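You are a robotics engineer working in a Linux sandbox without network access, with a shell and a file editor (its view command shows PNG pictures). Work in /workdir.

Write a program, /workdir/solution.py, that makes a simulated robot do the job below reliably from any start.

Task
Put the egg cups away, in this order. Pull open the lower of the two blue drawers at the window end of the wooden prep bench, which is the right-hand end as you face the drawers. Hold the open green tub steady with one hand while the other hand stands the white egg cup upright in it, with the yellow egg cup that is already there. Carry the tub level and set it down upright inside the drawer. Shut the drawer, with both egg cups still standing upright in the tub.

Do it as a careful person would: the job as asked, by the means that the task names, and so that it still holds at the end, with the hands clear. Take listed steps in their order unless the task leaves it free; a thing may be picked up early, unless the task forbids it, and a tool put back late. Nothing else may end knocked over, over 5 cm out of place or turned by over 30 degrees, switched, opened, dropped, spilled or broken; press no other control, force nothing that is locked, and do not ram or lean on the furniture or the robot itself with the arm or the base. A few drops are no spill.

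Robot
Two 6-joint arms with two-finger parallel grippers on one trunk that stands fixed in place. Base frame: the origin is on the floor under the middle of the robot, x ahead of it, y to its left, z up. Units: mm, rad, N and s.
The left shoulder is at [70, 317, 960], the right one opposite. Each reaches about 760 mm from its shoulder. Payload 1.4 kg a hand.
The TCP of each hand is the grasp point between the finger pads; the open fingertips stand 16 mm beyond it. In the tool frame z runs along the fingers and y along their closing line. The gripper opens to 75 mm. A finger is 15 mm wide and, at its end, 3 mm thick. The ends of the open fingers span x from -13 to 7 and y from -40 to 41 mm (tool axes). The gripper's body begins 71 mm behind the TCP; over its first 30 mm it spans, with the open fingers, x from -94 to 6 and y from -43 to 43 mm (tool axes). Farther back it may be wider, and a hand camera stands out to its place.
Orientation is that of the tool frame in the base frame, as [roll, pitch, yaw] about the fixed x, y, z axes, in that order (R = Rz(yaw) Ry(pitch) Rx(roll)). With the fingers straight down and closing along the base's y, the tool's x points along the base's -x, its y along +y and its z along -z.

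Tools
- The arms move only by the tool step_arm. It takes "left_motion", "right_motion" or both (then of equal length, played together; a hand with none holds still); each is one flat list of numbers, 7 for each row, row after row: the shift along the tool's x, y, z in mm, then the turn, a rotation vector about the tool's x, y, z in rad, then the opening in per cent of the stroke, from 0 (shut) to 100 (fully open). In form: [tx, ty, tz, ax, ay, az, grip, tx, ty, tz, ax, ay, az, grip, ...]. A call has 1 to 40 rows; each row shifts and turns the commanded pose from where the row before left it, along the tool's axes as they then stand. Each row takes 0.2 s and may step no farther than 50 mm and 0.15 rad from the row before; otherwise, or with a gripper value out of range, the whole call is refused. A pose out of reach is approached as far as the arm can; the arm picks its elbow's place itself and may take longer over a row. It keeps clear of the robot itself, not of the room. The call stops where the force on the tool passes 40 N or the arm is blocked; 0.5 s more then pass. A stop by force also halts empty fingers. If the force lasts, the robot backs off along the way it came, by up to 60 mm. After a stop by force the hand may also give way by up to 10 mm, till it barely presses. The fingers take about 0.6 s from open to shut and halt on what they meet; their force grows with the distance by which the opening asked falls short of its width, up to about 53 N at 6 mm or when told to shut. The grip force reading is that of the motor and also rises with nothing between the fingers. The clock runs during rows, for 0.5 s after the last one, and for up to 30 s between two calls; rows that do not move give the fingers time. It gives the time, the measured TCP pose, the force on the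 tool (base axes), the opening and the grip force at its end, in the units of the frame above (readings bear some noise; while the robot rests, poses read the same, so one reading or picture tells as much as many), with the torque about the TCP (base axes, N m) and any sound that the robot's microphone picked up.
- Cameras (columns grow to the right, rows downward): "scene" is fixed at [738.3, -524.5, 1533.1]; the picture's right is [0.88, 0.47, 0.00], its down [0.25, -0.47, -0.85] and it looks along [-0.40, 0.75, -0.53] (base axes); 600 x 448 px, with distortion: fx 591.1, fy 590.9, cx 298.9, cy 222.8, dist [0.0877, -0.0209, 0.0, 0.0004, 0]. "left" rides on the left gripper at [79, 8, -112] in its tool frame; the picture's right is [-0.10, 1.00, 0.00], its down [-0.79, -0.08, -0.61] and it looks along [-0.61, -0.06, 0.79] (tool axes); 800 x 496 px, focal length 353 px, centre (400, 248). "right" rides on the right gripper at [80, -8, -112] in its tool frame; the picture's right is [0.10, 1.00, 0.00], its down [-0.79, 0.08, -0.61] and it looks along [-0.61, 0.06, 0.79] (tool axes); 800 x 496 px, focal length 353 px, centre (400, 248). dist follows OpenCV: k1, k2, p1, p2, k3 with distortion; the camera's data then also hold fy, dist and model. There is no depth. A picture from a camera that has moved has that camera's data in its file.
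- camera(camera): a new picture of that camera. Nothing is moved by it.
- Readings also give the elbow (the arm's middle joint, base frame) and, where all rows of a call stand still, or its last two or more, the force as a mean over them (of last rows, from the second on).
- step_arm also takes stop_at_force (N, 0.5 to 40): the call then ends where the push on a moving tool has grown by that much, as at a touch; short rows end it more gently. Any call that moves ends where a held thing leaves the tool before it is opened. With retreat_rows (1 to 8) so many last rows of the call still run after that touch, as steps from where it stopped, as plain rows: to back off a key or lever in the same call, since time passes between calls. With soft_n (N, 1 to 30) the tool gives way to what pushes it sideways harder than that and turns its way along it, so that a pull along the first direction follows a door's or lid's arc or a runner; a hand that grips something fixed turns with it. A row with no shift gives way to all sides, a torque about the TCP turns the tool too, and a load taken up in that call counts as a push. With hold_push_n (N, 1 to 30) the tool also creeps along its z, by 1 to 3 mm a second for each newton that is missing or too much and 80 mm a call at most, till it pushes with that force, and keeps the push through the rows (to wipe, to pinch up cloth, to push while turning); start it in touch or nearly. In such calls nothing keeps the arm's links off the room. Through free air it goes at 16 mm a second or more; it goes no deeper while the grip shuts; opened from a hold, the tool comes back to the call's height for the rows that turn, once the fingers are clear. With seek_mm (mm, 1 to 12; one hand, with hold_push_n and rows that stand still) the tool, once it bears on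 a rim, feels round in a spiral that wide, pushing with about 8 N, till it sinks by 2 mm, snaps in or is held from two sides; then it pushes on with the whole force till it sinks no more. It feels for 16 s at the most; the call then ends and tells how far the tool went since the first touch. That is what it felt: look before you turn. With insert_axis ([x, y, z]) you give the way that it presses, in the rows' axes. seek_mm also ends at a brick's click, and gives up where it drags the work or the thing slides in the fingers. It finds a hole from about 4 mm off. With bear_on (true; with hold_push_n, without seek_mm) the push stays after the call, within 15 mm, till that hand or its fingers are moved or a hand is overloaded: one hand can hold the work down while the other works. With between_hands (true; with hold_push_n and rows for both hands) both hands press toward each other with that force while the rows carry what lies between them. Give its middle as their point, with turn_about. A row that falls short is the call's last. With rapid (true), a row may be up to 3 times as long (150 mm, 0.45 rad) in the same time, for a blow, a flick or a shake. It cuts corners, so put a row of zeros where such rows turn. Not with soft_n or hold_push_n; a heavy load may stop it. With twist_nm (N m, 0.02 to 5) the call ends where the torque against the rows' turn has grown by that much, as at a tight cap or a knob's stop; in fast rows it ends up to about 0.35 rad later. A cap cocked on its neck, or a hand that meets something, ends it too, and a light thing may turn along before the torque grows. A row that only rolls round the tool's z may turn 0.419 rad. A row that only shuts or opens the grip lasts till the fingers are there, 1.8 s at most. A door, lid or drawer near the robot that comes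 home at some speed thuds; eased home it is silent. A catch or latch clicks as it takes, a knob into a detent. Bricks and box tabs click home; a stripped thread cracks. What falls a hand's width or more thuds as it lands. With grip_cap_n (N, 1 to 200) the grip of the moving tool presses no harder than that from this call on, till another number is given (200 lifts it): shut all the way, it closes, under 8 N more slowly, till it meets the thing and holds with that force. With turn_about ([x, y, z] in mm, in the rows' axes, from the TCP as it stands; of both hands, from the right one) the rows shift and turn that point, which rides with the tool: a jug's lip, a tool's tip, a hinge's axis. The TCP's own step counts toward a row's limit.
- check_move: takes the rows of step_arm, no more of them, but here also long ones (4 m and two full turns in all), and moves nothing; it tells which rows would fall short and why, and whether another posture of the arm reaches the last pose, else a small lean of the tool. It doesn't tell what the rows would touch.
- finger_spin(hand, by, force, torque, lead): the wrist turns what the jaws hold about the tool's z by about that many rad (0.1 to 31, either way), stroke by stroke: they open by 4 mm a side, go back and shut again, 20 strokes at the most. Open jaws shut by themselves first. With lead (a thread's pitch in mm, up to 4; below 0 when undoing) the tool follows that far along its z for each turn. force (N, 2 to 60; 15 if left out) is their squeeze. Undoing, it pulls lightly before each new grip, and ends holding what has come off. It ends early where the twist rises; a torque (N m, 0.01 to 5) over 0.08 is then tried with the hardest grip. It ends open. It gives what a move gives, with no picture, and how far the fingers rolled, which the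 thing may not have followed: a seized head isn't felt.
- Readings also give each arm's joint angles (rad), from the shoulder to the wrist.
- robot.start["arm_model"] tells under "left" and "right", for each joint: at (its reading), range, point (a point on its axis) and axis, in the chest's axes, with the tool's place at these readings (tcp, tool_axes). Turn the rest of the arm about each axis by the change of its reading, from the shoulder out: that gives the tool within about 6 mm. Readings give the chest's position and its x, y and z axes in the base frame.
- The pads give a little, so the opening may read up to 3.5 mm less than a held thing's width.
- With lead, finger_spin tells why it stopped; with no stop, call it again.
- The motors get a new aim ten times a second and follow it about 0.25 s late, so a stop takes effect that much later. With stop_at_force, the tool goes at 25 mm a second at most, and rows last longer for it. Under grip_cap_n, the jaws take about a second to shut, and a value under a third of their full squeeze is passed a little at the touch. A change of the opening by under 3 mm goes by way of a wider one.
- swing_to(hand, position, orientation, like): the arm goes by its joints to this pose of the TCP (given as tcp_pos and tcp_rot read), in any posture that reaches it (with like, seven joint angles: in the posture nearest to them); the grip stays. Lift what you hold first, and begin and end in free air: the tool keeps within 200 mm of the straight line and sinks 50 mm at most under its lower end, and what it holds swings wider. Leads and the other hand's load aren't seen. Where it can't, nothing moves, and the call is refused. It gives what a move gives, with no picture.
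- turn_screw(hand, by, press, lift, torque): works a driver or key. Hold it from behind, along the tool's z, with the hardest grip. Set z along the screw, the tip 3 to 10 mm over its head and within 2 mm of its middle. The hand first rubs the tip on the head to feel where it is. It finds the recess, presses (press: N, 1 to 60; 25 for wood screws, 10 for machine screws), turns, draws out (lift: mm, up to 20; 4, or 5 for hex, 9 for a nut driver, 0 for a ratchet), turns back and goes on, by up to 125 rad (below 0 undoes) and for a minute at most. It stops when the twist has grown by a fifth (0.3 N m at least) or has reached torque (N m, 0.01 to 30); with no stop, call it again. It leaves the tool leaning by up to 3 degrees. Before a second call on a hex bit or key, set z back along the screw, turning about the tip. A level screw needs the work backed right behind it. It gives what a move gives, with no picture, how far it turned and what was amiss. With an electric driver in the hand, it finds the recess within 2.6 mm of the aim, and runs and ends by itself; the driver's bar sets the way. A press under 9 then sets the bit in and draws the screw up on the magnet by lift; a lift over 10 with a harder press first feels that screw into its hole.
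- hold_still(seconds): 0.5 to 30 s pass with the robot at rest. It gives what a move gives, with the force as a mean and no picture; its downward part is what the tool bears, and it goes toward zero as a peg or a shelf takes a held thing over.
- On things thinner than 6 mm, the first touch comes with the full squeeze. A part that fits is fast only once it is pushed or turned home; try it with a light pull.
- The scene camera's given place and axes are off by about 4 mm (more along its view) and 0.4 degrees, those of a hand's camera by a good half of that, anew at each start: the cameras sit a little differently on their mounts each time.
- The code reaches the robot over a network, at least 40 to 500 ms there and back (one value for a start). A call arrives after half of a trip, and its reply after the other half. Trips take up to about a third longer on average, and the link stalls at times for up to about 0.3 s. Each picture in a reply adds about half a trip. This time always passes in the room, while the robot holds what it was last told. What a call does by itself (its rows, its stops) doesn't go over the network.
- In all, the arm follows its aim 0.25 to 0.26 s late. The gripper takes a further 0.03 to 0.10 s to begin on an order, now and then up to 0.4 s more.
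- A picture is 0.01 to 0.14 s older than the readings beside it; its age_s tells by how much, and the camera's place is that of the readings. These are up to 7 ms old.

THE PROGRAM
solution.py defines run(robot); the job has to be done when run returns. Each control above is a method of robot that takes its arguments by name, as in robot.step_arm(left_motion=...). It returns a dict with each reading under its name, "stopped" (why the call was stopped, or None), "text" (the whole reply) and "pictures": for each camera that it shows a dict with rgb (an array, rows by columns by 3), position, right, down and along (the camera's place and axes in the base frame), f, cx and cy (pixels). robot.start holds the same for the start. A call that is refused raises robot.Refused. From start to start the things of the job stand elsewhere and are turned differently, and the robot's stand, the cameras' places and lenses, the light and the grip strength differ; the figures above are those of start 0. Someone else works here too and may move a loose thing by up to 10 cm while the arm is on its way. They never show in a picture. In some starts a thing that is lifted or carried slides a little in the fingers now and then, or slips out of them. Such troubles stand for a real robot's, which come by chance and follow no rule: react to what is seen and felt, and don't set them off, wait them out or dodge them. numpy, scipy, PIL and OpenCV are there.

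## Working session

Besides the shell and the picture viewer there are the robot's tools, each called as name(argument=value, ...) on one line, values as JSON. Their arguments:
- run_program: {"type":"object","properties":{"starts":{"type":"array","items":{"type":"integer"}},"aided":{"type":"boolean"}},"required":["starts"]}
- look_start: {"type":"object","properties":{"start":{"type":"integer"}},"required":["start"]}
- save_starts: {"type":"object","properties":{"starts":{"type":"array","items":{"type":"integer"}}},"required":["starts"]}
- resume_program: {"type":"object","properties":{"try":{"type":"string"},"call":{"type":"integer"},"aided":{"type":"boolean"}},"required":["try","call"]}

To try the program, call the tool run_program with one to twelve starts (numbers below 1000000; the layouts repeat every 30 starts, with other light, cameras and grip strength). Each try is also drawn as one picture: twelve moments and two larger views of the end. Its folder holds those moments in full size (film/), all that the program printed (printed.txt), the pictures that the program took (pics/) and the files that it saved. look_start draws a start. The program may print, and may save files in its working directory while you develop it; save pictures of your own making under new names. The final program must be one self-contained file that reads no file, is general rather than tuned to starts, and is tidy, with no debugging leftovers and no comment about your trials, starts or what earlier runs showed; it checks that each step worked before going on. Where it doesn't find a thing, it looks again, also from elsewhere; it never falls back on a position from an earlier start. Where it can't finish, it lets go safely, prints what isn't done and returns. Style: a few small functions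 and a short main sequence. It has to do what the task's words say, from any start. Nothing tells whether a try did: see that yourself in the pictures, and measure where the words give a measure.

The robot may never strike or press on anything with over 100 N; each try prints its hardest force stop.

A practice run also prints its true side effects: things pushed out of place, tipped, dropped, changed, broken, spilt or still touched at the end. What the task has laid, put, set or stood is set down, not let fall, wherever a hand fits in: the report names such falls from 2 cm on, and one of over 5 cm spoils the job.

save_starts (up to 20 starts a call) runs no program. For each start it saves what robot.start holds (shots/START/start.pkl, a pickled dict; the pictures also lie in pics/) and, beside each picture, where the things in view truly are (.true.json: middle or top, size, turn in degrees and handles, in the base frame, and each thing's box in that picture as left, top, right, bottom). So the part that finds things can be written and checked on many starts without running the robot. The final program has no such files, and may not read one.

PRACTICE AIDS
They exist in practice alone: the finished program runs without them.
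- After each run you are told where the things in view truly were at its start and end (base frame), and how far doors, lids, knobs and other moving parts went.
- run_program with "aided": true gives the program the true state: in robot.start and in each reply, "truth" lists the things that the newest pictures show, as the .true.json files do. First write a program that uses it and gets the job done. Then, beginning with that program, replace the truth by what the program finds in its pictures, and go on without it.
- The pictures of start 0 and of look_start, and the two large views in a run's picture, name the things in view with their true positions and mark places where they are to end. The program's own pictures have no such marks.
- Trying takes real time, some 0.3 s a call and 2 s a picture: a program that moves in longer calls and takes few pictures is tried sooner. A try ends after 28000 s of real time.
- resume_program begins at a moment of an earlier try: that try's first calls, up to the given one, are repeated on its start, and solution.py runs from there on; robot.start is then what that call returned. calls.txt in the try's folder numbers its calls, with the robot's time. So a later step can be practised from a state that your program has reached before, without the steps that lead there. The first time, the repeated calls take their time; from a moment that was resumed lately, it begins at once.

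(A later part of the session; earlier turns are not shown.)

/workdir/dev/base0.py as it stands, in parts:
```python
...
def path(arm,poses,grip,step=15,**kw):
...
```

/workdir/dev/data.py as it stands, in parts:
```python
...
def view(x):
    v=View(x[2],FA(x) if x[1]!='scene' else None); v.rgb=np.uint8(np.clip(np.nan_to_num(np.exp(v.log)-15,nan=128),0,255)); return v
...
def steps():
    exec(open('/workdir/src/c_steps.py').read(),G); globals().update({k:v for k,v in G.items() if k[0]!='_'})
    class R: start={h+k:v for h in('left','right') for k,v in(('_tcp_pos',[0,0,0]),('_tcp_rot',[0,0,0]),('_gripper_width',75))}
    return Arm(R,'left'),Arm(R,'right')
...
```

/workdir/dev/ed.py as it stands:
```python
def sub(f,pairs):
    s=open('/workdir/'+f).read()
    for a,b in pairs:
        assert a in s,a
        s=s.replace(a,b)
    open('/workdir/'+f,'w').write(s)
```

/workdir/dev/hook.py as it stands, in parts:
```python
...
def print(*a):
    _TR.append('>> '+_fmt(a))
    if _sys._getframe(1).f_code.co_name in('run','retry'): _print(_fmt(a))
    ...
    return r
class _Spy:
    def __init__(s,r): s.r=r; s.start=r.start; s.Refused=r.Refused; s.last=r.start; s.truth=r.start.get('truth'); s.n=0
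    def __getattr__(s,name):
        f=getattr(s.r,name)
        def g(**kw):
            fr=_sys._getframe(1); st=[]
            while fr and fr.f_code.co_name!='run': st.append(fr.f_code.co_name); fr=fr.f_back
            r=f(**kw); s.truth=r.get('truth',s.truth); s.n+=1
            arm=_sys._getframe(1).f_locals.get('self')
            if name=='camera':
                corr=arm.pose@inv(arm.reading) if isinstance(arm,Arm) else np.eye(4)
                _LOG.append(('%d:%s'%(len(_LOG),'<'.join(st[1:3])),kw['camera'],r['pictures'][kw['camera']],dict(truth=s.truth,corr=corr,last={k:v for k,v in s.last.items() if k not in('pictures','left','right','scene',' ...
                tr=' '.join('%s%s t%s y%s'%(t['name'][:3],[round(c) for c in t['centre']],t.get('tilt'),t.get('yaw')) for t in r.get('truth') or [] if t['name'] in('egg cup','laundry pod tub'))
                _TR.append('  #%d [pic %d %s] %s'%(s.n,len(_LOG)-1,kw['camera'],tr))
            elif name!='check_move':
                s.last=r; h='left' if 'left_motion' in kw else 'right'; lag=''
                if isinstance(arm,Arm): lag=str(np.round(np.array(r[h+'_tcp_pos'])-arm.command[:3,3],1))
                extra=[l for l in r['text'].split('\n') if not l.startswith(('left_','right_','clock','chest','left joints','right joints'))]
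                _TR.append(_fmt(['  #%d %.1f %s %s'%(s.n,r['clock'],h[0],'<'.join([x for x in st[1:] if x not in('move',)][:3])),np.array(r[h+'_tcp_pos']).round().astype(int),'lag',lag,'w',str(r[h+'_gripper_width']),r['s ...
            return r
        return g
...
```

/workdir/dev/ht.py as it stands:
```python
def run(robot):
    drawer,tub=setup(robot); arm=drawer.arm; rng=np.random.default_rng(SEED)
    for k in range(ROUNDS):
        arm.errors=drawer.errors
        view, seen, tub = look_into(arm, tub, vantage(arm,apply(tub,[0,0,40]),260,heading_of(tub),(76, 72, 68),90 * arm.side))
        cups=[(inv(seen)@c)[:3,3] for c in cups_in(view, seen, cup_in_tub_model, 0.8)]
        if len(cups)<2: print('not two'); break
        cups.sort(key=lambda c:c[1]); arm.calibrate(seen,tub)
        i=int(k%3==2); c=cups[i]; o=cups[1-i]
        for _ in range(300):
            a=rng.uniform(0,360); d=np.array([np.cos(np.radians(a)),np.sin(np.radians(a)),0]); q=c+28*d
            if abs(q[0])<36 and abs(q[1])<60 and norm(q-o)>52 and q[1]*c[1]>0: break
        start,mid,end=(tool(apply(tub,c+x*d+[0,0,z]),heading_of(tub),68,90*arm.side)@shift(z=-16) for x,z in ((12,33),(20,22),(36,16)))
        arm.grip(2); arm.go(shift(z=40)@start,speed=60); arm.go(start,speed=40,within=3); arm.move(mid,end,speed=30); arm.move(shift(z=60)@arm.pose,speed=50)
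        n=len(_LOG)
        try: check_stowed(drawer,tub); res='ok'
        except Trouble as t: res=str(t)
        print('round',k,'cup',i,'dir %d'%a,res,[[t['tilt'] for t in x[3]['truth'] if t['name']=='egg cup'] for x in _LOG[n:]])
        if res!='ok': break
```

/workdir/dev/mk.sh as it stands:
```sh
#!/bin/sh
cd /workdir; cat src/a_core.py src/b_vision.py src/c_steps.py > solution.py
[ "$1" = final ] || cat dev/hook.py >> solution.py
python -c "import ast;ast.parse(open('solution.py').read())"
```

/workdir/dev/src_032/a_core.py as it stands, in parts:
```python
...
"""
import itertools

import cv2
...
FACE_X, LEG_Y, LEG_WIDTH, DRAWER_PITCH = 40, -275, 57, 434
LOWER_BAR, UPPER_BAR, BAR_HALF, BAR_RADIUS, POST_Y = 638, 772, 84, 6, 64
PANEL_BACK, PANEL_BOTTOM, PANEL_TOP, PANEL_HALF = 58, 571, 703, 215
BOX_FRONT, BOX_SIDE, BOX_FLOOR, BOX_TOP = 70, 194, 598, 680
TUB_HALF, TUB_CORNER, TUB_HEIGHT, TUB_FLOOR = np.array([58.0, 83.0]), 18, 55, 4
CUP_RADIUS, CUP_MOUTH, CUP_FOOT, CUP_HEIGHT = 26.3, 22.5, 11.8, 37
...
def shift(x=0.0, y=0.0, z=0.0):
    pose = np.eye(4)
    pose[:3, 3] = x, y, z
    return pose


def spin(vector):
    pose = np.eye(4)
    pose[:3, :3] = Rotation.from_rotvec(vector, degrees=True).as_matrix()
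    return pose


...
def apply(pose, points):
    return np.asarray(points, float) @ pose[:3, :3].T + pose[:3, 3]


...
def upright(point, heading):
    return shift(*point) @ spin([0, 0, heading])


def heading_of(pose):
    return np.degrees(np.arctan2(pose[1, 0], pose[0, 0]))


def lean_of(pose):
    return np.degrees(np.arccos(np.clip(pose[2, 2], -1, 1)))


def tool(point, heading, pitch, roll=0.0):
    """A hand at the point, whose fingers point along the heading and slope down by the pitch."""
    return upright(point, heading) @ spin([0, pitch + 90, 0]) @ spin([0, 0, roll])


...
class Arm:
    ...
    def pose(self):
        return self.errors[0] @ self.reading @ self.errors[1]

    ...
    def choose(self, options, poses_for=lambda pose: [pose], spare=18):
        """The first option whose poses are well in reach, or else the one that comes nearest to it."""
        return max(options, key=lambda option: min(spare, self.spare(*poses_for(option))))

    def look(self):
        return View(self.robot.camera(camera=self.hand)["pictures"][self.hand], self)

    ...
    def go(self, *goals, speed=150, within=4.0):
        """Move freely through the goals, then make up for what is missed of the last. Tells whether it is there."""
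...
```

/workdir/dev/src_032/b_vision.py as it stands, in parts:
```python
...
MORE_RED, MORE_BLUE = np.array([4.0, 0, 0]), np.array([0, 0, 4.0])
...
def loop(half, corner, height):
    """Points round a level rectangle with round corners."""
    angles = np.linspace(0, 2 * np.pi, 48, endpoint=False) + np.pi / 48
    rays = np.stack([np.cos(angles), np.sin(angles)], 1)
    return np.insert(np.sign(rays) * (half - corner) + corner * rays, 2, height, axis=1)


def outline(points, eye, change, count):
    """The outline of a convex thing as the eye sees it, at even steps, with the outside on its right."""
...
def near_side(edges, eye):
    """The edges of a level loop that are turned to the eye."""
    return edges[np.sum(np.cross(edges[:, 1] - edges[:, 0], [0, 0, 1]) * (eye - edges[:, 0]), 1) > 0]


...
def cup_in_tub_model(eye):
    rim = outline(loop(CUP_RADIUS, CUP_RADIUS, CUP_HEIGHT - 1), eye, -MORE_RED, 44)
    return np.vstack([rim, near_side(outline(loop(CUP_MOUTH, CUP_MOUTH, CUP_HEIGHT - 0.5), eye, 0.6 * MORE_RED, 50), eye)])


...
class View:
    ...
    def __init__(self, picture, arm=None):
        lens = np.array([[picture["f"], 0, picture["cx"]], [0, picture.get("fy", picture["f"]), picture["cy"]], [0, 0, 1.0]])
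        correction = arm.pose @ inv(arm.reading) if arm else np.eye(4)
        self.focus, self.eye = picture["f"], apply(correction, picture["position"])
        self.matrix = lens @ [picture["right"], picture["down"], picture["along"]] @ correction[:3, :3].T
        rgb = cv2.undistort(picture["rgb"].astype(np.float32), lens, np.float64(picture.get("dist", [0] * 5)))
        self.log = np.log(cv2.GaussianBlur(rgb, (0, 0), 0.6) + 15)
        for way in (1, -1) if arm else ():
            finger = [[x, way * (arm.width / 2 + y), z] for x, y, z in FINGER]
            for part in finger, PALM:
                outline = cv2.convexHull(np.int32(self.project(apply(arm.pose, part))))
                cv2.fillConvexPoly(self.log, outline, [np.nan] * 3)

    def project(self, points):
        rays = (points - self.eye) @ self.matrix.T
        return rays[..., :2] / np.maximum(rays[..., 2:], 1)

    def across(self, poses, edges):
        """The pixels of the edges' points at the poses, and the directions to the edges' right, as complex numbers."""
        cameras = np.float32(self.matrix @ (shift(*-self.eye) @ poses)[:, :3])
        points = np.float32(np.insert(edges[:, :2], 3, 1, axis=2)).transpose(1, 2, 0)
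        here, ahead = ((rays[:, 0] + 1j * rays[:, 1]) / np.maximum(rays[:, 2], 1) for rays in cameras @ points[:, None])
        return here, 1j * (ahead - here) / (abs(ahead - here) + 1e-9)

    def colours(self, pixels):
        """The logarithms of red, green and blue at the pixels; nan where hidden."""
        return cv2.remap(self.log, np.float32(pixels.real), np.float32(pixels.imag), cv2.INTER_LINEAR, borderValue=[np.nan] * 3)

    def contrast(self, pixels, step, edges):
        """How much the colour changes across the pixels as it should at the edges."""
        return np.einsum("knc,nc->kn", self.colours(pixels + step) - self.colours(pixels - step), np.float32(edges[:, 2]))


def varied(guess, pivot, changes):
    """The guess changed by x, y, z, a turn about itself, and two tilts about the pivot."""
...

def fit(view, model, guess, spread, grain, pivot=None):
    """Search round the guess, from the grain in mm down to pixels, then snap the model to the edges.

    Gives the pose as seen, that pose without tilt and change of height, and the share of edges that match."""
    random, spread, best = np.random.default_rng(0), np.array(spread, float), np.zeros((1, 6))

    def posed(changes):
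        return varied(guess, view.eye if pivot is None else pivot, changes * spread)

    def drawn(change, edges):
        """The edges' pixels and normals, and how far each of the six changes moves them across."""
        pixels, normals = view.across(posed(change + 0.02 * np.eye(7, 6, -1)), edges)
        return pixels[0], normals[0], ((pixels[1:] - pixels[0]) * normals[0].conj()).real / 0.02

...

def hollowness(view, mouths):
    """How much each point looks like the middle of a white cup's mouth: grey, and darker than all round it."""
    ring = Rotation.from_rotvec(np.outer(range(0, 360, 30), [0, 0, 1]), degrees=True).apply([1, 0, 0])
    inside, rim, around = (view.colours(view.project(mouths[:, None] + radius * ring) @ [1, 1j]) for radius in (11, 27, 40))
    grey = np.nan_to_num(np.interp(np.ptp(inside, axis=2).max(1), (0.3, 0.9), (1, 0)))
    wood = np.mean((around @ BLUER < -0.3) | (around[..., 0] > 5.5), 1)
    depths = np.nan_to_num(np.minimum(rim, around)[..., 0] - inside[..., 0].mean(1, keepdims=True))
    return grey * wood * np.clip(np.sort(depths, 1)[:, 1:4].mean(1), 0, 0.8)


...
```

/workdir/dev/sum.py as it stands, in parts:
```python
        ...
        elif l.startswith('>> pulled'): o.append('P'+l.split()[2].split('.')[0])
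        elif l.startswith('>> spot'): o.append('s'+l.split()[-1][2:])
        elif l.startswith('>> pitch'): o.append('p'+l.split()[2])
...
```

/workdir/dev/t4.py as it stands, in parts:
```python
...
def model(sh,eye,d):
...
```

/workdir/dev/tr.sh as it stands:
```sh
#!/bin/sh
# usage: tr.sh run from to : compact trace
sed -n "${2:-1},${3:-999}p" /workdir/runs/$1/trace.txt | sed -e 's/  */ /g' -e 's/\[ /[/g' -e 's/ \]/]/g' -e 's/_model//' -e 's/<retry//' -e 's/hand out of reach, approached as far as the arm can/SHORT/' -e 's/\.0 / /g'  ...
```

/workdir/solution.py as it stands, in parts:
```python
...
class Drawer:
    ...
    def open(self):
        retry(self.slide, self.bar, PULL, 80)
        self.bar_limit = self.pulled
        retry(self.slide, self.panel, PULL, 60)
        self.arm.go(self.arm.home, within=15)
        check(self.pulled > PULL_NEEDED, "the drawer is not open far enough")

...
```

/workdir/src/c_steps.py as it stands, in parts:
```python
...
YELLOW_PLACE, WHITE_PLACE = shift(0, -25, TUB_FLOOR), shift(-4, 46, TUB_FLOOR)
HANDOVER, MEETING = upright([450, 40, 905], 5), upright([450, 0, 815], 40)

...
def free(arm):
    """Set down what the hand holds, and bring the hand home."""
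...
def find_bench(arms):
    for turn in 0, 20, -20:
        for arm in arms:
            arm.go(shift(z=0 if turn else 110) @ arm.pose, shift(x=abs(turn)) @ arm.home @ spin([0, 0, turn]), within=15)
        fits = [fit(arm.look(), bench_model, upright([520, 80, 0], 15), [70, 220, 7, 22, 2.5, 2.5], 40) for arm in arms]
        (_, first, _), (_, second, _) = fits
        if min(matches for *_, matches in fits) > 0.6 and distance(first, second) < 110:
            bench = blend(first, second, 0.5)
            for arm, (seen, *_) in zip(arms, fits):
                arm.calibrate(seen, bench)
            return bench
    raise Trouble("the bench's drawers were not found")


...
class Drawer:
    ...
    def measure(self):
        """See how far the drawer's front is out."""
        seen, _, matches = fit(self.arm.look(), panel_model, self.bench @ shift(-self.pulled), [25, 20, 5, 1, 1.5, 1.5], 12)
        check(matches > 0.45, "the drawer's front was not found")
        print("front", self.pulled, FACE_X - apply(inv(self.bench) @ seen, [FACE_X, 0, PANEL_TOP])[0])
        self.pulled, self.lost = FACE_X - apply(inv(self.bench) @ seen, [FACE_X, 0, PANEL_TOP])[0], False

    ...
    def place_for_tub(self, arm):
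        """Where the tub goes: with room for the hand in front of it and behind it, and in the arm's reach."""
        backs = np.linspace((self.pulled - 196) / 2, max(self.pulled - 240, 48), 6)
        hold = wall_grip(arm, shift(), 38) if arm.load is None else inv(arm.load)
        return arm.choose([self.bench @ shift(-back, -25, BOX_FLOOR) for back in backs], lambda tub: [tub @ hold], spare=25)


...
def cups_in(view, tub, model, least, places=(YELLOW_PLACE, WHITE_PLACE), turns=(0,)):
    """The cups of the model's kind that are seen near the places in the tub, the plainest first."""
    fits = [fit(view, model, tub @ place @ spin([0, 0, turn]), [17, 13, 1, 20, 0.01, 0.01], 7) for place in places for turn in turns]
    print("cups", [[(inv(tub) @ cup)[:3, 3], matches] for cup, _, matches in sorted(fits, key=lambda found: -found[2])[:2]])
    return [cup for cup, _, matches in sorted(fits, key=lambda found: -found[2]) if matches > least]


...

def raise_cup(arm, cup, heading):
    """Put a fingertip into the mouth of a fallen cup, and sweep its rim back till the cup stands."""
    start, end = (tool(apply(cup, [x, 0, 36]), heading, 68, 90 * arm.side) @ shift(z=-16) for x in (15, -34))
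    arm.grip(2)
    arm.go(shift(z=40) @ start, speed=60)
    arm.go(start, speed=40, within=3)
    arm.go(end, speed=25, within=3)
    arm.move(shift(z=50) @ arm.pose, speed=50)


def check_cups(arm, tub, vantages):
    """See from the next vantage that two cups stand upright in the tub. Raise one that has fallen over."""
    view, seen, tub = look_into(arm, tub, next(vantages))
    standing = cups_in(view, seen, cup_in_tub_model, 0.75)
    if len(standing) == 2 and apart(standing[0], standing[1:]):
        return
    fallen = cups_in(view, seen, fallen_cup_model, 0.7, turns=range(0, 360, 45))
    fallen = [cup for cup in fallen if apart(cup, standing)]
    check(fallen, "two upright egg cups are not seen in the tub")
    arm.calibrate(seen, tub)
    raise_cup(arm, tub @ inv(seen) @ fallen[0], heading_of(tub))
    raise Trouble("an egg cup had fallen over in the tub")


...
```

```bash
cd /workdir && sh dev/tr.sh 034_start151 1 999 170 | grep -v "fit fallen" | sed -n '/round 2/,/round 4/p'; grep -n "stopped in" runs/034_start151/trace.txt | cut -c1-260
```

```text
>> round 2 cup 1 dir 341 ok 0 0
 #48 312 r go<look_into [400 -174 764] w 74.6 
 #49 [pic 8 right] egg[471, -122, 620] t0 y-175 lau[457, -163, 625] t0 y88 egg[481, -189, 620] t0 y93.0
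 fit tub q 0.98 seen [452.4 -178.7 594.8] head -3.5 lean 2.3 d [20.9 -5.1 -3.2]
 fit cup_in_tub q 1.00 seen [475.2 -206.6 600.] head -1 lean 2.3 d [24.5 -3. 0.5]
 fit cup_in_tub q 1.00 seen [467.6 -138.2 597.7] head 2.2 lean 2.3 d [16.5 -5.8 0.3]
>> cups [24.7 -26.5 3.7] 1.00 [12.8 41.2 3.7] 1.00
 #50 315.3 r grip [400 -174 763] w 1.7 
 #51 318.8 r go [462 -182 685] w 1.7 
 #52 321.4 r go [464 -184 647] w 1.7 
 #53 324.2 r [446 -172 628] w 1.7 
 #54 327 r [443 -172 680] w 1.7 
 #55 330.2 r check_stowed [414 -166 914] w 1.7 
 #56 332.8 r go<look_into<check_cups [416 -164 777] w 74.6 
 #57 334.1 r go<look_into<check_cups [414 -165 764] w 74.6 
 #58 [pic 9 right] egg[471, -121, 620] t0 y-175 lau[457, -163, 625] t0 y88 egg[461, -176, 622] t60 y79.0
 fit tub q 1.00 seen [451.5 -179. 594.2] head -3.4 lean 1.6 d [7. -8.6 -3.8]
 fit cup_in_tub q 0.55 seen [446.5 -192.4 598.5] head -6.9 lean 1.6 d [-3.5 11.6 -0.]
 fit cup_in_tub q 1.00 seen [466.3 -137.7 597.9] head -4.1 lean 1.6 d [16.1 -4.8 0.4]
>> cups [12.4 42.1 3.9] 1.00 [-4.1 -13.6 4.2] 0.55
>> cups [0.1 -10.6 3.5] 1.00 [-1.5 -11.8 4.6] 0.99
 #59 342.7 r grip<raise_cup<check_cups [412 -165 763] w 2.9 
 #60 345.7 r go<raise_cup<check_cups [436 -168 687] w 2.9 
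 #61 348.3 r go<raise_cup<check_cups [434 -170 647] w 2.9 
 #62 349.5 r go<raise_cup<check_cups [439 -167 648] w 2.9 
 #63 353.1 r go<raise_cup<check_cups [474 -189 646] w 2.9 the right forearm leant on something, up to 7 N
 #64 355.1 r go<raise_cup<check_cups [472 -190 645] w 2.9 the right forearm leant on something, up to 8 N
 #65 357.1 r go<raise_cup<check_cups [472 -190 643] w 2.9 the right forearm leant on something, up to 11 N
 #66 359.1 r go<raise_cup<check_cups [472 -191 643] w 2.9 the right forearm leant on something, up to 12 N
 #67 361.7 r raise_cup<check_cups [447 -208 667] w 2.9 the right forearm leant on something, up to 16 N
>> Trying again: an egg cup had fallen over in the tub
 #68 363 r go<look_into<check_cups [439 -210 673] w 74.5 stopped in row 3 (right hand): the arm was blocked; the commanded pose is now the measured one the right forearm 
 #69 [pic 10 right] egg[471, -121, 620] t0 y-175 lau[457, -163, 625] t0 y88 egg[473, -195, 620] t0 y96.0
 fit tub q 0.90 seen [462.7 -172.8 574.1] head -2.8 lean 3.5 d [18.2 -2.3 -23.9]
 fit cup_in_tub q 0.67 seen [468.8 -199.5 579.3] head 5.6 lean 3.5 d [7.5 -1.9 0.]
 fit cup_in_tub q 0.67 seen [472.3 -113.1 576.1] head -6.1 lean 3.5 d [11.4 13.4 0.2]
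>> cups [7.5 -26.6 3.7] 0.67 [6.7 60. 4.4] 0.67
>> cups [15.7 7. 4.8] 0.65 [14.9 9.3 1.4] 0.63
>> Trying again: two upright egg cups are not seen in the tub
 #70 371.2 r go<look_into<check_cups [426 -162 740] w 74.5 stops so far: 1
 #71 [pic 11 right] egg[471, -121, 620] t0 y-175 lau[457, -163, 625] t0 y88 egg[473, -195, 620] t0 y96.0
 fit tub q 1.00 seen [444.9 -172.3 599.5] head -3.3 lean 0.5 d [0.3 -1.9 1.5]
 fit cup_in_tub q 1.00 seen [459.2 -205.3 604.3] head 10.5 lean 0.5 d [15.8 -8. 0.6]
 fit cup_in_tub q 1.00 seen [459.6 -131.6 603.5] head -1.9 lean 0.5 d [16.1 -5.4 0.4]
>> cups [16.2 -32.1 4.4] 1.00 [12.4 41.5 4.3] 1.00
>> round 3 cup 0 dir 152 ok 0 60 0 0 0 0
 #72 373.8 r go<look_into [414 -164 767] w 74.5 stops so far: 1
 #73 [pic 12 right] egg[471, -121, 620] t0 y-175 lau[457, -163, 625] t0 y88 egg[473, -195, 620] t0 y96.0
 fit tub q 1.00 seen [451.5 -177.4 595.4] head -3.2 lean 1.9 d [7. -6.9 -2.6]
 fit cup_in_tub q 0.98 seen [466.1 -209.8 600.4] head 11.1 lean 1.9 d [16.1 -7.5 0.4]
 fit cup_in_tub q 1.00 seen [466.3 -136.2 598.7] head -3.7 lean 1.9 d [16.2 -5.1 0.3]
>> cups [12.5 41.8 3.8] 1.00 [16.5 -31.6 3.9] 0.98
 #74 377.2 r grip [412 -164 766] w 2.5 stops so far: 1
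 #75 380.6 r go [468 -198 697] w 2.5 the right forearm leant on something, up to 14 N stops so far: 1
 #76 382.6 r go [474 -198 695] w 2.5 the right forearm leant on something, up to 27 N stops so far: 1
 #77 384.4 r go [482 -194 694] w 2.5 stopped in row 5 (right hand): the arm was blocked (forearm on something outside); the commanded pose is now the measured one the rig
 #78 387.1 r [480 -200 694] w 2.5 stopped in row 10 (right hand): the force on the tool passed its limit at 41 N (the readings are from after the stop); the commanded pos
 #79 389.9 r [481 -199 746] w 2.5 the right forearm leant on something, up to 6 N hardest press of base, trunk or arm so far: 41 N stops so far: 3, the hardest at 41 N
 #80 393 r check_stowed [414 -172 914] w 2.5 hardest press of base, trunk or arm so far: 41 N stops so far: 3, the hardest at 41 N
 #81 395.6 r go<look_into<check_cups [417 -161 777] w 75.2 hardest press of base, trunk or arm so far: 41 N stops so far: 3, the hardest at 41 N
 #82 396.8 r go<look_into<check_cups [412 -165 764] w 75.2 hardest press of base, trunk or arm so far: 41 N stops so far: 3, the hardest at 41 N
 #83 [pic 13 right] egg[471, -121, 620] t0 y-175 lau[457, -163, 625] t0 y88 egg[473, -195, 620] t0 y96.0
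 fit tub q 1.00 seen [451.6 -178.6 594.9] head -3.3 lean 2 d [7.2 -7.6 -3.1]
 fit cup_in_tub q 1.00 seen [466.3 -211.1 600.] head 15.1 lean 2 d [16.2 -7.7 0.5]
 fit cup_in_tub q 1.00 seen [466.7 -137.4 598.2] head 3.1 lean 2 d [16.4 -5.1 0.4]
>> cups [16.7 -31.7 3.9] 1.00 [12.7 41.9 3.8] 1.00
>> round 4 cup 0 dir 297 ok 0 0
165:  #68 363.0 r go<look_into<check_cups [ 439 -210  673] lag [ -25.6  -41.4 -156.8] w 74.5 stopped in row 3 (right hand): the arm was blocked; the commanded pose is now the measured one the right forearm leant on something, up to 14 N stops so far: 1 stopped
205:  #77 384.4 r go [ 482 -194  694] lag [17.6 22.9 64.5] w 2.5 stopped in row 5 (right hand): the arm was blocked (forearm on something outside); the commanded pose is now the measured one the right forearm leant on something, up to 43 N hardest press of bas
206:  #78 387.1 r  [ 480 -200  694] lag [ 0.1 26.3 64.3] w 2.5 stopped in row 10 (right hand): the force on the tool passed its limit at 41 N (the readings are from after the stop); the commanded pose is now the measured one the right forearm leant on somethin
```

```bash
cd /workdir && python - <<'E'
import sys; sys.path[:0]=['dev']
from ed import sub
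sub('src/c_steps.py',[
('''def raise_cup(arm, cup, heading):
    """Put a fingertip into the mouth of a fallen cup, and sweep its rim back till the cup stands."""
    start, end = (tool(apply(cup, [x, 0, 36]), heading, 68, 90 * arm.side) @ shift(z=-16) for x in (15, -34))
''','''def raise_cup(arm, tub, cup):
    """Put a fingertip into the mouth of a cup that lies so in the tub, and sweep its rim back till it stands."""
    tips = apply(cup, [[15, 0, 36], [-34, 0, 36]])
    start, end = (tub @ tool(tip, 0, 62 - tip[0] / 4, 90 * arm.side) @ shift(z=-16) for tip in tips)
'''),
("raise_cup(arm, tub @ inv(seen) @ fallen[0], heading_of(tub))","raise_cup(arm, tub, inv(seen) @ fallen[0])"),
])
sub('dev/ht.py',[("heading_of(tub),68,90*arm.side)@shift(z=-16) for x,z","heading_of(tub),62-(c+x*d)[0]/4,90*arm.side)@shift(z=-16) for x,z")])
E
(cat src/a_core.py src/b_vision.py src/c_steps.py dev/hs.py dev/ht.py; echo "SEED,ROUNDS=1,9"; cat dev/hook.py) > solution.py
```

```text
(no output)
```

resume_program(try="033_start151", call=83, aided=true)

```text
start 151: the program ran to its end; ended at 547 s after 149 calls; force stops 0; side effects: none; picture: runs/035_start151/film.png
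truly, at the start (base frame, mm): fourth lower bench drawer from the left middle [712.0, -151.0, 619.0], slid to 0.0 (shut 0.0, open 405.0); egg cup middle [534.0, 141.0, 898.0], turned -120.0 degrees; laundry pod tub middle [570.0, -130.0, 907.0], turned 90.0 degrees; pod tub top [570.0, -130.0, 884.0], turned 90.0 degrees; egg cup middle [585.0, -155.0, 902.0], turned 90.0 degrees; third upper bench drawer from the left middle [713.0, 283.0, 754.0], slid to 0.0 (shut 0.0, open 405.0); fourth upper bench drawer from the left middle [713.0, -151.0, 754.0], slid to 0.0 (shut 0.0, open 405.0); third lower bench drawer from the left middle [712.0, 283.0, 619.0], slid to -0.0 (shut 0.0, open 405.0); orange half middle [842.0, 258.0, 911.0], turned 90.0 degrees; egg middle [805.0, 117.0, 913.0], turned -84.0 degrees
truly, at the end (base frame, mm): fourth lower bench drawer from the left middle [414.0, -151.0, 619.0], slid to 298.4 (shut 0.0, open 405.0); egg cup middle [489.0, -117.0, 620.0], turned 159.0 degrees; laundry pod tub middle [481.0, -145.0, 625.0], turned 92.0 degrees; pod tub top [481.0, -145.0, 602.0], turned 92.0 degrees; fourth lower bench drawer from the left top [470.0, -151.0, 598.0], turned -90.0 degrees; egg cup middle [502.0, -199.0, 621.0], turned -16.0 degrees; fourth upper bench drawer from the left middle [713.0, -151.0, 754.0], slid to -0.0 (shut 0.0, open 405.0); water measure middle [810.0, -44.0, 918.0], turned 90.0 degrees; egg middle [805.0, 47.0, 913.0], turned -82.0 degrees
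truly, parts that move: fourth lower bench drawer from the left slides from 0 (shut) to 405 (open) mm: 0 at the start, 0 to 298.4 on the way, 298.4 at the end; third upper bench drawer from the left slides from 0 (shut) to 405 (open) mm: 0 at the start, 0 to 0 on the way, 0 at the end; fourth upper bench drawer from the left slides from 0 (shut) to 405 (open) mm: 0 at the start, 0 to 0 on the way, -0 at the end; third lower bench drawer from the left slides from 0 (shut) to 405 (open) mm: -0 at the start, -0 to -0 on the way, -0 at the end
Trying again: an egg cup had fallen over in the tub
round 0 cup 0 dir 184 ok 0 60 0 0
round 1 cup 0 dir 51 ok 0 0
round 2 cup 1 dir 341 ok 0 0
Trying again: an egg cup had fallen over in the tub
round 3 cup 0 dir 152 ok 0 60 0 0
round 4 cup 0 dir 297 ok 0 0
Trying again: an egg cup had fallen over in the tub
round 5 cup 1 dir 147 ok 60 0 0 0
Trying again: an egg cup had fallen over in the tub
round 6 cup 0 dir 197 ok 0 60 0 0
Trying again: an egg cup had fallen over in the tub
round 7 cup 0 dir 193 ok 0 58 0 3
round 8 cup 1 dir 283 ok 0 2
```

```bash
cd /workdir && grep -c leant runs/035_start151/trace.txt; grep leant runs/035_start151/trace.txt | cut -c1-170 | head; grep "pic" runs/035_start151/trace.txt | cut -c1-120
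```

```text
0
  #3 [pic 0 right] egg[434, -121, 620] t0 y172.0 lau[434, -167, 625] t0 y89.0 egg[449, -192, 620] t0 y89.0
  #11 [pic 1 right] egg[433, -121, 620] t0 y172.0 lau[434, -167, 625] t0 y89.0 egg[425, -192, 622] t60 y88.0
  #19 [pic 2 right] egg[433, -121, 620] t0 y172.0 lau[434, -167, 625] t0 y89.0 egg[449, -197, 620] t0 y76.0
  #21 [pic 3 right] egg[433, -121, 620] t0 y172.0 lau[434, -167, 625] t0 y89.0 egg[449, -197, 620] t0 y76.0
  #31 [pic 4 right] egg[448, -108, 620] t0 y174.0 lau[452, -160, 625] t0 y94.0 egg[470, -186, 620] t0 y70.0
  #33 [pic 5 right] egg[448, -108, 620] t0 y174.0 lau[452, -160, 625] t0 y94.0 egg[470, -186, 620] t0 y70.0
  #43 [pic 6 right] egg[483, -108, 620] t0 y158.0 lau[475, -150, 625] t0 y88.0 egg[490, -178, 620] t0 y64.0
  #45 [pic 7 right] egg[483, -108, 620] t0 y158.0 lau[475, -150, 625] t0 y88.0 egg[490, -178, 620] t0 y64.0
  #54 [pic 8 right] egg[483, -108, 620] t0 y158.0 lau[475, -150, 625] t0 y88.0 egg[470, -171, 622] t60 y78.0
  #63 [pic 9 right] egg[483, -108, 620] t0 y158.0 lau[475, -150, 625] t0 y88.0 egg[495, -178, 620] t0 y77.0
  #65 [pic 10 right] egg[483, -108, 620] t0 y158.0 lau[475, -150, 625] t0 y88.0 egg[495, -178, 620] t0 y77.0
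  #74 [pic 11 right] egg[496, -119, 620] t0 y160.0 lau[491, -162, 625] t0 y91.0 egg[508, -199, 620] t0 y69.0
  #76 [pic 12 right] egg[496, -119, 620] t0 y160.0 lau[491, -162, 625] t0 y91.0 egg[508, -199, 620] t0 y69.0
  #88 [pic 13 right] egg[461, -99, 622] t60 y155.0 lau[478, -141, 625] t0 y92.0 egg[497, -177, 620] t0 y71.0
  #95 [pic 14 right] egg[486, -98, 620] t0 y168.0 lau[478, -141, 625] t0 y92.0 egg[497, -177, 620] t0 y71.0
  #98 [pic 15 right] egg[486, -98, 620] t0 y168.0 lau[478, -141, 625] t0 y92.0 egg[497, -177, 620] t0 y71.0
  #108 [pic 16 right] egg[486, -98, 620] t0 y168.0 lau[478, -141, 625] t0 y92.0 egg[476, -192, 622] t60 y45.0
  #118 [pic 17 right] egg[486, -98, 620] t0 y168.0 lau[478, -141, 625] t0 y92.0 egg[500, -192, 620] t0 y9.0
  #120 [pic 18 right] egg[486, -98, 620] t0 y168.0 lau[478, -141, 625] t0 y92.0 egg[500, -192, 620] t0 y9.0
  #130 [pic 19 right] egg[484, -99, 620] t0 y168.0 lau[477, -141, 625] t0 y93.0 egg[476, -196, 622] t58 y-10.0
  #138 [pic 20 right] egg[484, -99, 620] t0 y168.0 lau[477, -141, 625] t0 y93.0 egg[499, -195, 621] t3 y-15.0
  #140 [pic 21 right] egg[484, -99, 620] t0 y168.0 lau[477, -141, 625] t0 y93.0 egg[499, -195, 621] t3 y-15.0
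  #149 [pic 22 right] egg[489, -117, 620] t0 y159.0 lau[481, -145, 625] t0 y92.0 egg[502, -199, 621] t2 y-16.0
```

```bash
cd /workdir && python - <<'E'
import re,sys; sys.path[:0]=['dev']
from ed import sub
for f in 'b_vision','c_steps':
    s=open('src/%s.py'%f).read()
    s=re.sub(r' +print\("(down|handle out|front|pulled|pitch|slid|cups|spot|spare)".*\n','',s)
    open('src/%s.py'%f,'w').write(s)
sub('src/a_core.py',[
("LOWER_BAR, UPPER_BAR, BAR_HALF, BAR_RADIUS, POST_Y = 638, 772, 84, 6, 64","LOWER_BAR, UPPER_BAR, BAR_HALF, BAR_RADIUS = 638, 772, 84, 6"),
("BOX_FRONT, BOX_SIDE, BOX_FLOOR, BOX_TOP = 70, 194, 598, 680","BOX_FRONT, BOX_FLOOR, BOX_TOP = 70, 598, 680"),
('''def lean_of(pose):
    return np.degrees(np.arccos(np.clip(pose[2, 2], -1, 1)))


''',''),
])
sub('dev/hook.py',[("class _Spy:",'''def lean_of(pose): return np.degrees(np.arccos(np.clip(pose[2, 2], -1, 1)))
def _wrap(owner,name,say):
    f=owner[name] if isinstance(owner,dict) else getattr(owner,name)
    def g(*a,**k):
        before=getattr(a[0],'pulled',None); r=f(*a,**k); print(*say(r,before,*a)); return r
    if isinstance(owner,dict): owner[name]=g
    else: setattr(owner,name,g)
_wrap(globals(),'follow_tub',lambda r,b,*a:('slid',r))
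_wrap(globals(),'see_cup',lambda r,b,*a:('like',float(r[2])))
_wrap(globals(),'cups_in',lambda r,b,v,t,*a:('cups',[(inv(t)@c)[:3,3] for c in r[:2]]))
_wrap(Drawer,'measure',lambda r,b,d:('front',float(b),d.pulled))
_wrap(Drawer,'slide',lambda r,b,d,*a:('pulled',float(d.pulled)))
class _Spy:'''),
("st.append(fr.f_code.co_name); fr=fr.f_back","st+=[fr.f_code.co_name]*(fr.f_code.co_name not in('g','<genexpr>')); fr=fr.f_back")])
sub('dev/sum.py',[("elif l.startswith('>> spot'): o.append('s'+l.split()[-1][2:])","elif l.startswith('>> like'): o.append('L'+l.split()[-1][:3])")])
E
sh dev/mk.sh final; awk 'length>120{print FILENAME":"FNR": "length}' src/*.py; grep -n "print" solution.py; python -m pyflakes solution.py 2>&1 | head
```

```text
src/b_vision.py:86: 123
src/b_vision.py:100: 125
src/b_vision.py:125: 128
src/b_vision.py:129: 122
src/b_vision.py:190: 124
src/c_steps.py:74: 121
src/c_steps.py:126: 124
src/c_steps.py:181: 124
src/c_steps.py:290: 133
45:            print("Trying again:", trouble)
868:        print(f"Stopped: {trouble}. Not done: {', '.join(undone)}.")
python3.13: No module named pyflakes
```

```bash
cd /workdir && cat dev/data.py && python - <<'E'
import sys; sys.path[:0]=['dev']
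from ed import sub
s=open('src/b_vision.py').read()
a=s.index('def fit(view'); b=s.index('def hollowness')
new='''def drawn(view, posed, change, edges):
    """The edges' pixels and normals at a change of the pose, and how far its six parts move them across."""
    pixels, normals = view.across(posed(change + 0.02 * np.eye(7, 6, -1)), edges)
    return pixels[0], normals[0], ((pixels[1:] - pixels[0]) * normals[0].conj()).real / 0.02


def search(view, model, posed, grain):
    """Try many changes of the pose, ever nearer the best. Gives that, the last blur, and the pixels to a mm."""
    random, best = np.random.default_rng(0), np.zeros((1, 6))
    for stage, fineness in enumerate([1, 0.7, 0.5, 0.4, 0.3, 0.22, 0.16, 0.1]):
        eye = apply(inv(posed(best[0])[0]), view.eye)
        edges = model(eye)
        scale = view.focus / norm(edges[:, 0].mean(0) - eye)
        blur = float(max(grain * fineness * scale, 1.2))
        pixels, _, slopes = drawn(view, posed, best[0], edges)
        slopes = slopes[:, ~np.isnan(view.colours(pixels[None])[0, :, 0])] / (0.4 * blur)
        scatter = inv(slopes @ slopes.T / max(slopes.shape[1], 1) + 1.5 * np.eye(6)) if stage else np.eye(6)
        steps = random.multivariate_normal(np.zeros(6), scatter, 900 if stage else 6000)
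        trials = np.vstack([best, random.choice(best, len(steps)) + steps])
        pixels, normals = view.across(posed(trials), edges)
        scores = np.nan_to_num(np.tanh(view.contrast(pixels, blur * normals, edges))).mean(1)
        best = trials[np.argsort(0.004 * np.sum(trials ** 2, 1) - scores)[:30]]
    return best[0], blur, scale


def snap(view, model, posed, change, blur, scale):
    """Draw the model's edges onto the picture's. Gives the change of the pose, and the share that match."""
    for reach in np.array([4, 2, 1, 1]) * np.clip(blur / 3, 0.7, 2.5) + 0.5:
        edges, steps = model(apply(inv(posed(change)[0]), view.eye)), np.linspace(-reach, reach, 21)
        pixels, normals, slopes = drawn(view, posed, change, edges)
        profiles = view.contrast(pixels + steps[:, None] * normals, max(1, 0.6 * scale) * normals, edges)
        shown, profiles = ~np.isnan(profiles).any(0), np.nan_to_num(profiles)
        weights = np.clip(profiles - 0.7 * profiles.max(0), 0, None) + 1e-9
        misses, sure = steps @ weights / weights.sum(0), shown & (profiles.max(0) > 0.25)
        for _ in range(3):
            trust = sure / (1 + (3 * misses / reach) ** 2)
            step = inv(slopes * trust @ slopes.T + 2 * np.eye(6)) @ (slopes * trust @ misses - 2 * change)
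            change, misses = change + step, misses - step @ slopes
    return change, np.sum(sure & (abs(misses) < max(1.5, 1.2 * scale))) / max(shown.sum(), 0.35 * len(edges))


def fit(view, model, guess, spread, grain, pivot=None):
    """Find the model within about the spread of the guess, beginning with steps of the grain's size.

    Gives the pose as seen, that pose without tilt and change of height, and the share of edges that match."""
    def posed(changes):
        return varied(guess, view.eye if pivot is None else pivot, changes * np.array(spread, float))

    change, matches = snap(view, model, posed, *search(view, model, posed, grain))
    return (*posed(change * [[1] * 6, [1, 1, 0, 1, 0, 0]]), matches)


'''
open('src/b_vision.py','w').write(s[:a]+new+s[b:])
sub('src/b_vision.py',[
('''    return np.vstack([rim, near_side(outline(loop(CUP_MOUTH, CUP_MOUTH, CUP_HEIGHT - 0.5), eye, 0.6 * MORE_RED, 50), eye)])
''','''    mouth = outline(loop(CUP_MOUTH, CUP_MOUTH, CUP_HEIGHT - 0.5), eye, 0.6 * MORE_RED, 50)
    return np.vstack([rim, near_side(mouth, eye)])
'''),
('''        lens = np.array([[picture["f"], 0, picture["cx"]], [0, picture.get("fy", picture["f"]), picture["cy"]], [0, 0, 1.0]])
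        correction = arm.pose @ inv(arm.reading) if arm else np.eye(4)
        self.focus, self.eye = picture["f"], apply(correction, picture["position"])
''','''        correction = arm.pose @ inv(arm.reading) if arm else np.eye(4)
        self.focus, self.eye = picture["f"], apply(correction, picture["position"])
        lens = np.array([[self.focus, 0, picture["cx"]], [0, picture.get("fy", self.focus), picture["cy"]], [0, 0, 1.]])
'''),
('''                outline = cv2.convexHull(np.int32(self.project(apply(arm.pose, part))))
                cv2.fillConvexPoly(self.log, outline, [np.nan] * 3)
''','''                corners = cv2.convexHull(np.int32(self.project(apply(arm.pose, part))))
                cv2.fillConvexPoly(self.log, corners, [np.nan] * 3)
'''),
('''        return cv2.remap(self.log, np.float32(pixels.real), np.float32(pixels.imag), cv2.INTER_LINEAR, borderValue=[np.nan] * 3)
''','''        columns, rows = np.float32([pixels.real, pixels.imag])
        return cv2.remap(self.log, columns, rows, cv2.INTER_LINEAR, borderValue=[np.nan] * 3)
'''),
('''        return np.einsum("knc,nc->kn", self.colours(pixels + step) - self.colours(pixels - step), np.float32(edges[:, 2]))
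''','''        change = self.colours(pixels + step) - self.colours(pixels - step)
        return np.einsum("knc,nc->kn", change, np.float32(edges[:, 2]))
'''),
('''    inside, rim, around = (view.colours(view.project(mouths[:, None] + radius * ring) @ [1, 1j]) for radius in (11, 27, 40))
''','''    inside, rim, around = (view.colours(view.project(mouths[:, None] + size * ring) @ [1, 1j]) for size in (11, 27, 40))
'''),
])
sub('src/c_steps.py',[
('''        fits = [fit(arm.look(), bench_model, upright([520, 80, 0], 15), [70, 220, 7, 22, 2.5, 2.5], 40) for arm in arms]
''','''        fits = [fit(arm.look(), bench_model, AHEAD, [70, 220, 7, 22, 2.5, 2.5], 40) for arm in arms]
'''),
('''HANDOVER, MEETING = upright([450, 40, 905], 5), upright([450, 0, 815], 40)''','''AHEAD, HANDOVER, MEETING = upright([520, 80, 0], 15), upright([450, 40, 905], 5), upright([450, 0, 815], 40)'''),
('''        seen, _, matches = fit(self.arm.look(), panel_model, self.bench @ shift(-self.pulled), [25, 20, 5, 1, 1.5, 1.5], 12)
''','''        guess = self.bench @ shift(-self.pulled)
        seen, _, matches = fit(self.arm.look(), panel_model, guess, [25, 20, 5, 1, 1.5, 1.5], 12)
'''),
('''        return arm.choose([self.bench @ shift(-back, -25, BOX_FLOOR) for back in backs], lambda tub: [tub @ hold], spare=25)
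''','''        places = [self.bench @ shift(-back, -25, BOX_FLOOR) for back in backs]
        return arm.choose(places, lambda tub: [tub @ hold], spare=25)
'''),
('''    fits = [fit(view, model, tub @ place @ spin([0, 0, turn]), [17, 13, 1, 20, 0.01, 0.01], 7) for place in places for turn in turns]
''','''    guesses = [tub @ place @ spin([0, 0, turn]) for place in places for turn in turns]
    fits = [fit(view, model, guess, [17, 13, 1, 20, 0.01, 0.01], 7) for guess in guesses]
'''),
('''        for arm in arms:
            free(arm)
''','''        for arm in arms:
            with contextlib.suppress(Trouble, robot.Refused):
                free(arm)
'''),
])
sub('src/a_core.py',[("import itertools\n","import contextlib\nimport itertools\n")])
E
sh dev/mk.sh; awk 'length>120{print FILENAME":"FNR": "length}' src/*.py
```

```text
import pickle,glob,json,cv2,numpy as np
def logs(pat):
    for d in sorted(glob.glob('/workdir/runs/'+pat)):
        try: X=pickle.load(open(d+'/log.pkl','rb'))
        except FileNotFoundError: continue
        for x in X:
            if x[2]['rgb'].ndim<3: x[2]['rgb']=cv2.imdecode(x[2]['rgb'],1)
        yield d.split('/')[-1],int(d.split('start')[-1]),X
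def truth(n):
    n=n%30; n=43 if n==13 else n
    T=[t for f in sorted(glob.glob(f'/workdir/shots/{n}/pics/*.true.json')) for t in json.load(open(f))['things']]
    d=[t for t in T if t['name'].startswith('fourth')][0]; h=np.degrees(np.arctan2(-d['axis'][1],-d['axis'][0]))
    tub=[t for t in T if t['name']=='laundry pod tub'][0]['centre']
    cups=[t['centre'] for t in T if t['name']=='egg cup']
    w=[c for c in cups if c[2]<900]; y=[c for c in cups if c[2]>900]
    return dict(bench=(d['handles'][0][:2]+[0],h),tub=(tub[:2]+[880],h),cup=(w[0][:2]+[880],0) if w else None,yellow=(y[0][:2]+[884],0) if y else None)
def shots():
    for d in sorted(glob.glob('/workdir/shots/*'),key=lambda s:int(s.split('/')[-1])):
        s=pickle.load(open(d+'/start.pkl','rb')); yield int(d.split('/')[-1]),s.get('pictures',s)
def mont(ims,cols,out='/workdir/dev/m.png'):
    h=max(i.shape[0] for i in ims); w=max(i.shape[1] for i in ims); M=np.zeros((h*((len(ims)+cols-1)//cols),w*cols,3),np.uint8)
    for k,i in enumerate(ims): M[k//cols*h:k//cols*h+i.shape[0],k%cols*w:k%cols*w+i.shape[1]]=i
    cv2.imwrite(out,M[...,::-1])
def crop(rgb,c,r,size):
    return cv2.warpAffine(rgb,np.array([[size/2/r,0,size/2-c[0]*size/2/r],[0,size/2/r,size/2-c[1]*size/2/r]]),(size,size),flags=cv2.INTER_CUBIC)
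import sys
G={}
exec(open('/workdir/src/a_core.py').read()+open('/workdir/src/b_vision.py').read(),G); globals().update({k:v for k,v in G.items() if k[0]!='_'})
class FA:
    def __init__(s,x):
        s.hand=x[1]; Arm.take(s,x[3]['last']); s.pose=x[3]['corr']@s.reading
def view(x):
    v=View(x[2],FA(x) if x[1]!='scene' else None); v.rgb=np.uint8(np.clip(np.nan_to_num(np.exp(v.log)-15,nan=128),0,255)); return v
def draw(v,model,pose,col=(255,0,0),im=None):
    im=v.rgb.copy() if im is None else im
    for p in v.project(apply(pose,model(apply(inv(pose),v.eye))[:,0])): cv2.circle(im,np.int32(np.clip(p,-9,900)*8),10,col,-1,cv2.LINE_AA,3)
    return im
def label(im,t): cv2.putText(im,t,(3,14),0,.5,(255,0,255),1,cv2.LINE_AA); return im
np.set_printoptions(precision=1,suppress=True,linewidth=200)
def steps():
    exec(open('/workdir/src/c_steps.py').read(),G); globals().update({k:v for k,v in G.items() if k[0]!='_'})
    class R: start={h+k:v for h in('left','right') for k,v in(('_tcp_pos',[0,0,0]),('_tcp_rot',[0,0,0]),('_gripper_width',75))}
    return Arm(R,'left'),Arm(R,'right')
def pitch_of(p): return np.degrees(np.arcsin(-p[2,2]))
src/c_steps.py:74: 121
```

```bash
cd /workdir && grep -l "slipped out" runs/*/trace.txt; for f in $(grep -l "slipped" runs/*/trace.txt); do echo $f; grep -n -B6 -A3 "slipped" $f | cut -c1-190 | head -24; done; sed -n 74p src/c_steps.py
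```

```text
runs/014_start19/trace.txt
runs/025_start97/trace.txt
runs/014_start19/trace.txt
102-   fit tub_model q 0.89 seen [443.3  -7.8 906.4] head 40.3 lean 0.7 d [-3.2  2.4  5.4]
103->> slid -5.43
104-  #72 160.6 l go<carry<stand_cup [ 513  108 1029] lag [169.9  26.5 -43.7] w 26.4 stopped in row 11 (left hand): the held thing left the tool; the commanded pose is now the measured one s
105-  #73 [pic 16 left] egg[578, 86, 900] t60 y-14.0 lau[439, -7, 929] t2 y129.0 egg[466, -17, 924] t2 y129.0
106-   fit tub_model q 0.67 seen [455.7 -30.2 894. ] head 38.0 lean 4.9 d [  9.2 -20.   -6.9]
107-  #74 164.7 l go<carry<stand_cup [445  -5 994] lag [0.6 1.7 1.2] w 0.2 
108:>> Trying again: what the left hand held has slipped out
109-  #75 166.6 l grip<free<retry [446  -5 994] lag [1.3 1.  0.9] w 29.8 
110-  #76 170.6 l go<free<retry [ 311  291 1032] lag [ 1.5 -0.5 -3.6] w 29.8 
111-  #77 173.7 l go<find_cup<fetch_cup [ 517  186 1074] lag [ 0.3 -0.1  1.7] w 74.6 
runs/025_start97/trace.txt
75-  #50 156.6 l grip<take_up<fetch_cup [637 223 922] lag [ 0.4 -3.8  7.4] w 51.5 
76-  #51 159.5 l go<carry<stand_cup [529 145 944] lag [133.1 106.9  21.7] w 27.3 stopped in row 12 (left hand): the held thing left the tool; the commanded pose is now the measured one heard
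77-  #52 [pic 13 left] egg[-8663, 85311, -60007] t111 y-119.0 lau[432, 10, 846] t1 y129.0 egg[416, -18, 840] t1 y129.0
78-   fit tub_model q 0.76 seen [457.9  -2.5 814.7] head 41.7 lean 1.3 d [ 7.6 -2.3  0.6]
79-  #53 165.8 l go<carry<set_down [402  36 879] lag [4.  1.8 4.3] w 0.0 
80-  #54 166.8 l go<carry<set_down [399  34 875] lag [4.8 1.7 4.4] w 0.0 
81:>> Trying again: what the left hand held has slipped out
82-  #55 168.4 l grip<free<retry [399  34 875] lag [4.8 1.8 4.1] w 29.9 
83-  #56 172.9 l go<free<retry [ 267  321 1044] lag [ 2.   0.8 -4.4] w 29.9 
84-  #57 176.4 l go<stand_cup<retry [361  55 958] lag [ 0.7  4.5 -2.2] w 74.3 
            arm.go(shift(z=0 if turn else 110) @ arm.pose, shift(x=abs(turn)) @ arm.home @ spin([0, 0, turn]), within=15)
```

```bash
cd /workdir && python - <<'E'
import sys; sys.path[:0]=['dev']
from ed import sub
sub('src/c_steps.py',[
('''            arm.go(shift(z=0 if turn else 110) @ arm.pose, shift(x=abs(turn)) @ arm.home @ spin([0, 0, turn]), within=15)
''','''            lookout = shift(x=abs(turn)) @ arm.home @ spin([0, 0, turn])
            arm.go(shift(z=0 if turn else 110) @ arm.pose, lookout, within=15)
''')])
E
sh dev/mk.sh
```

```text
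(no output)
```

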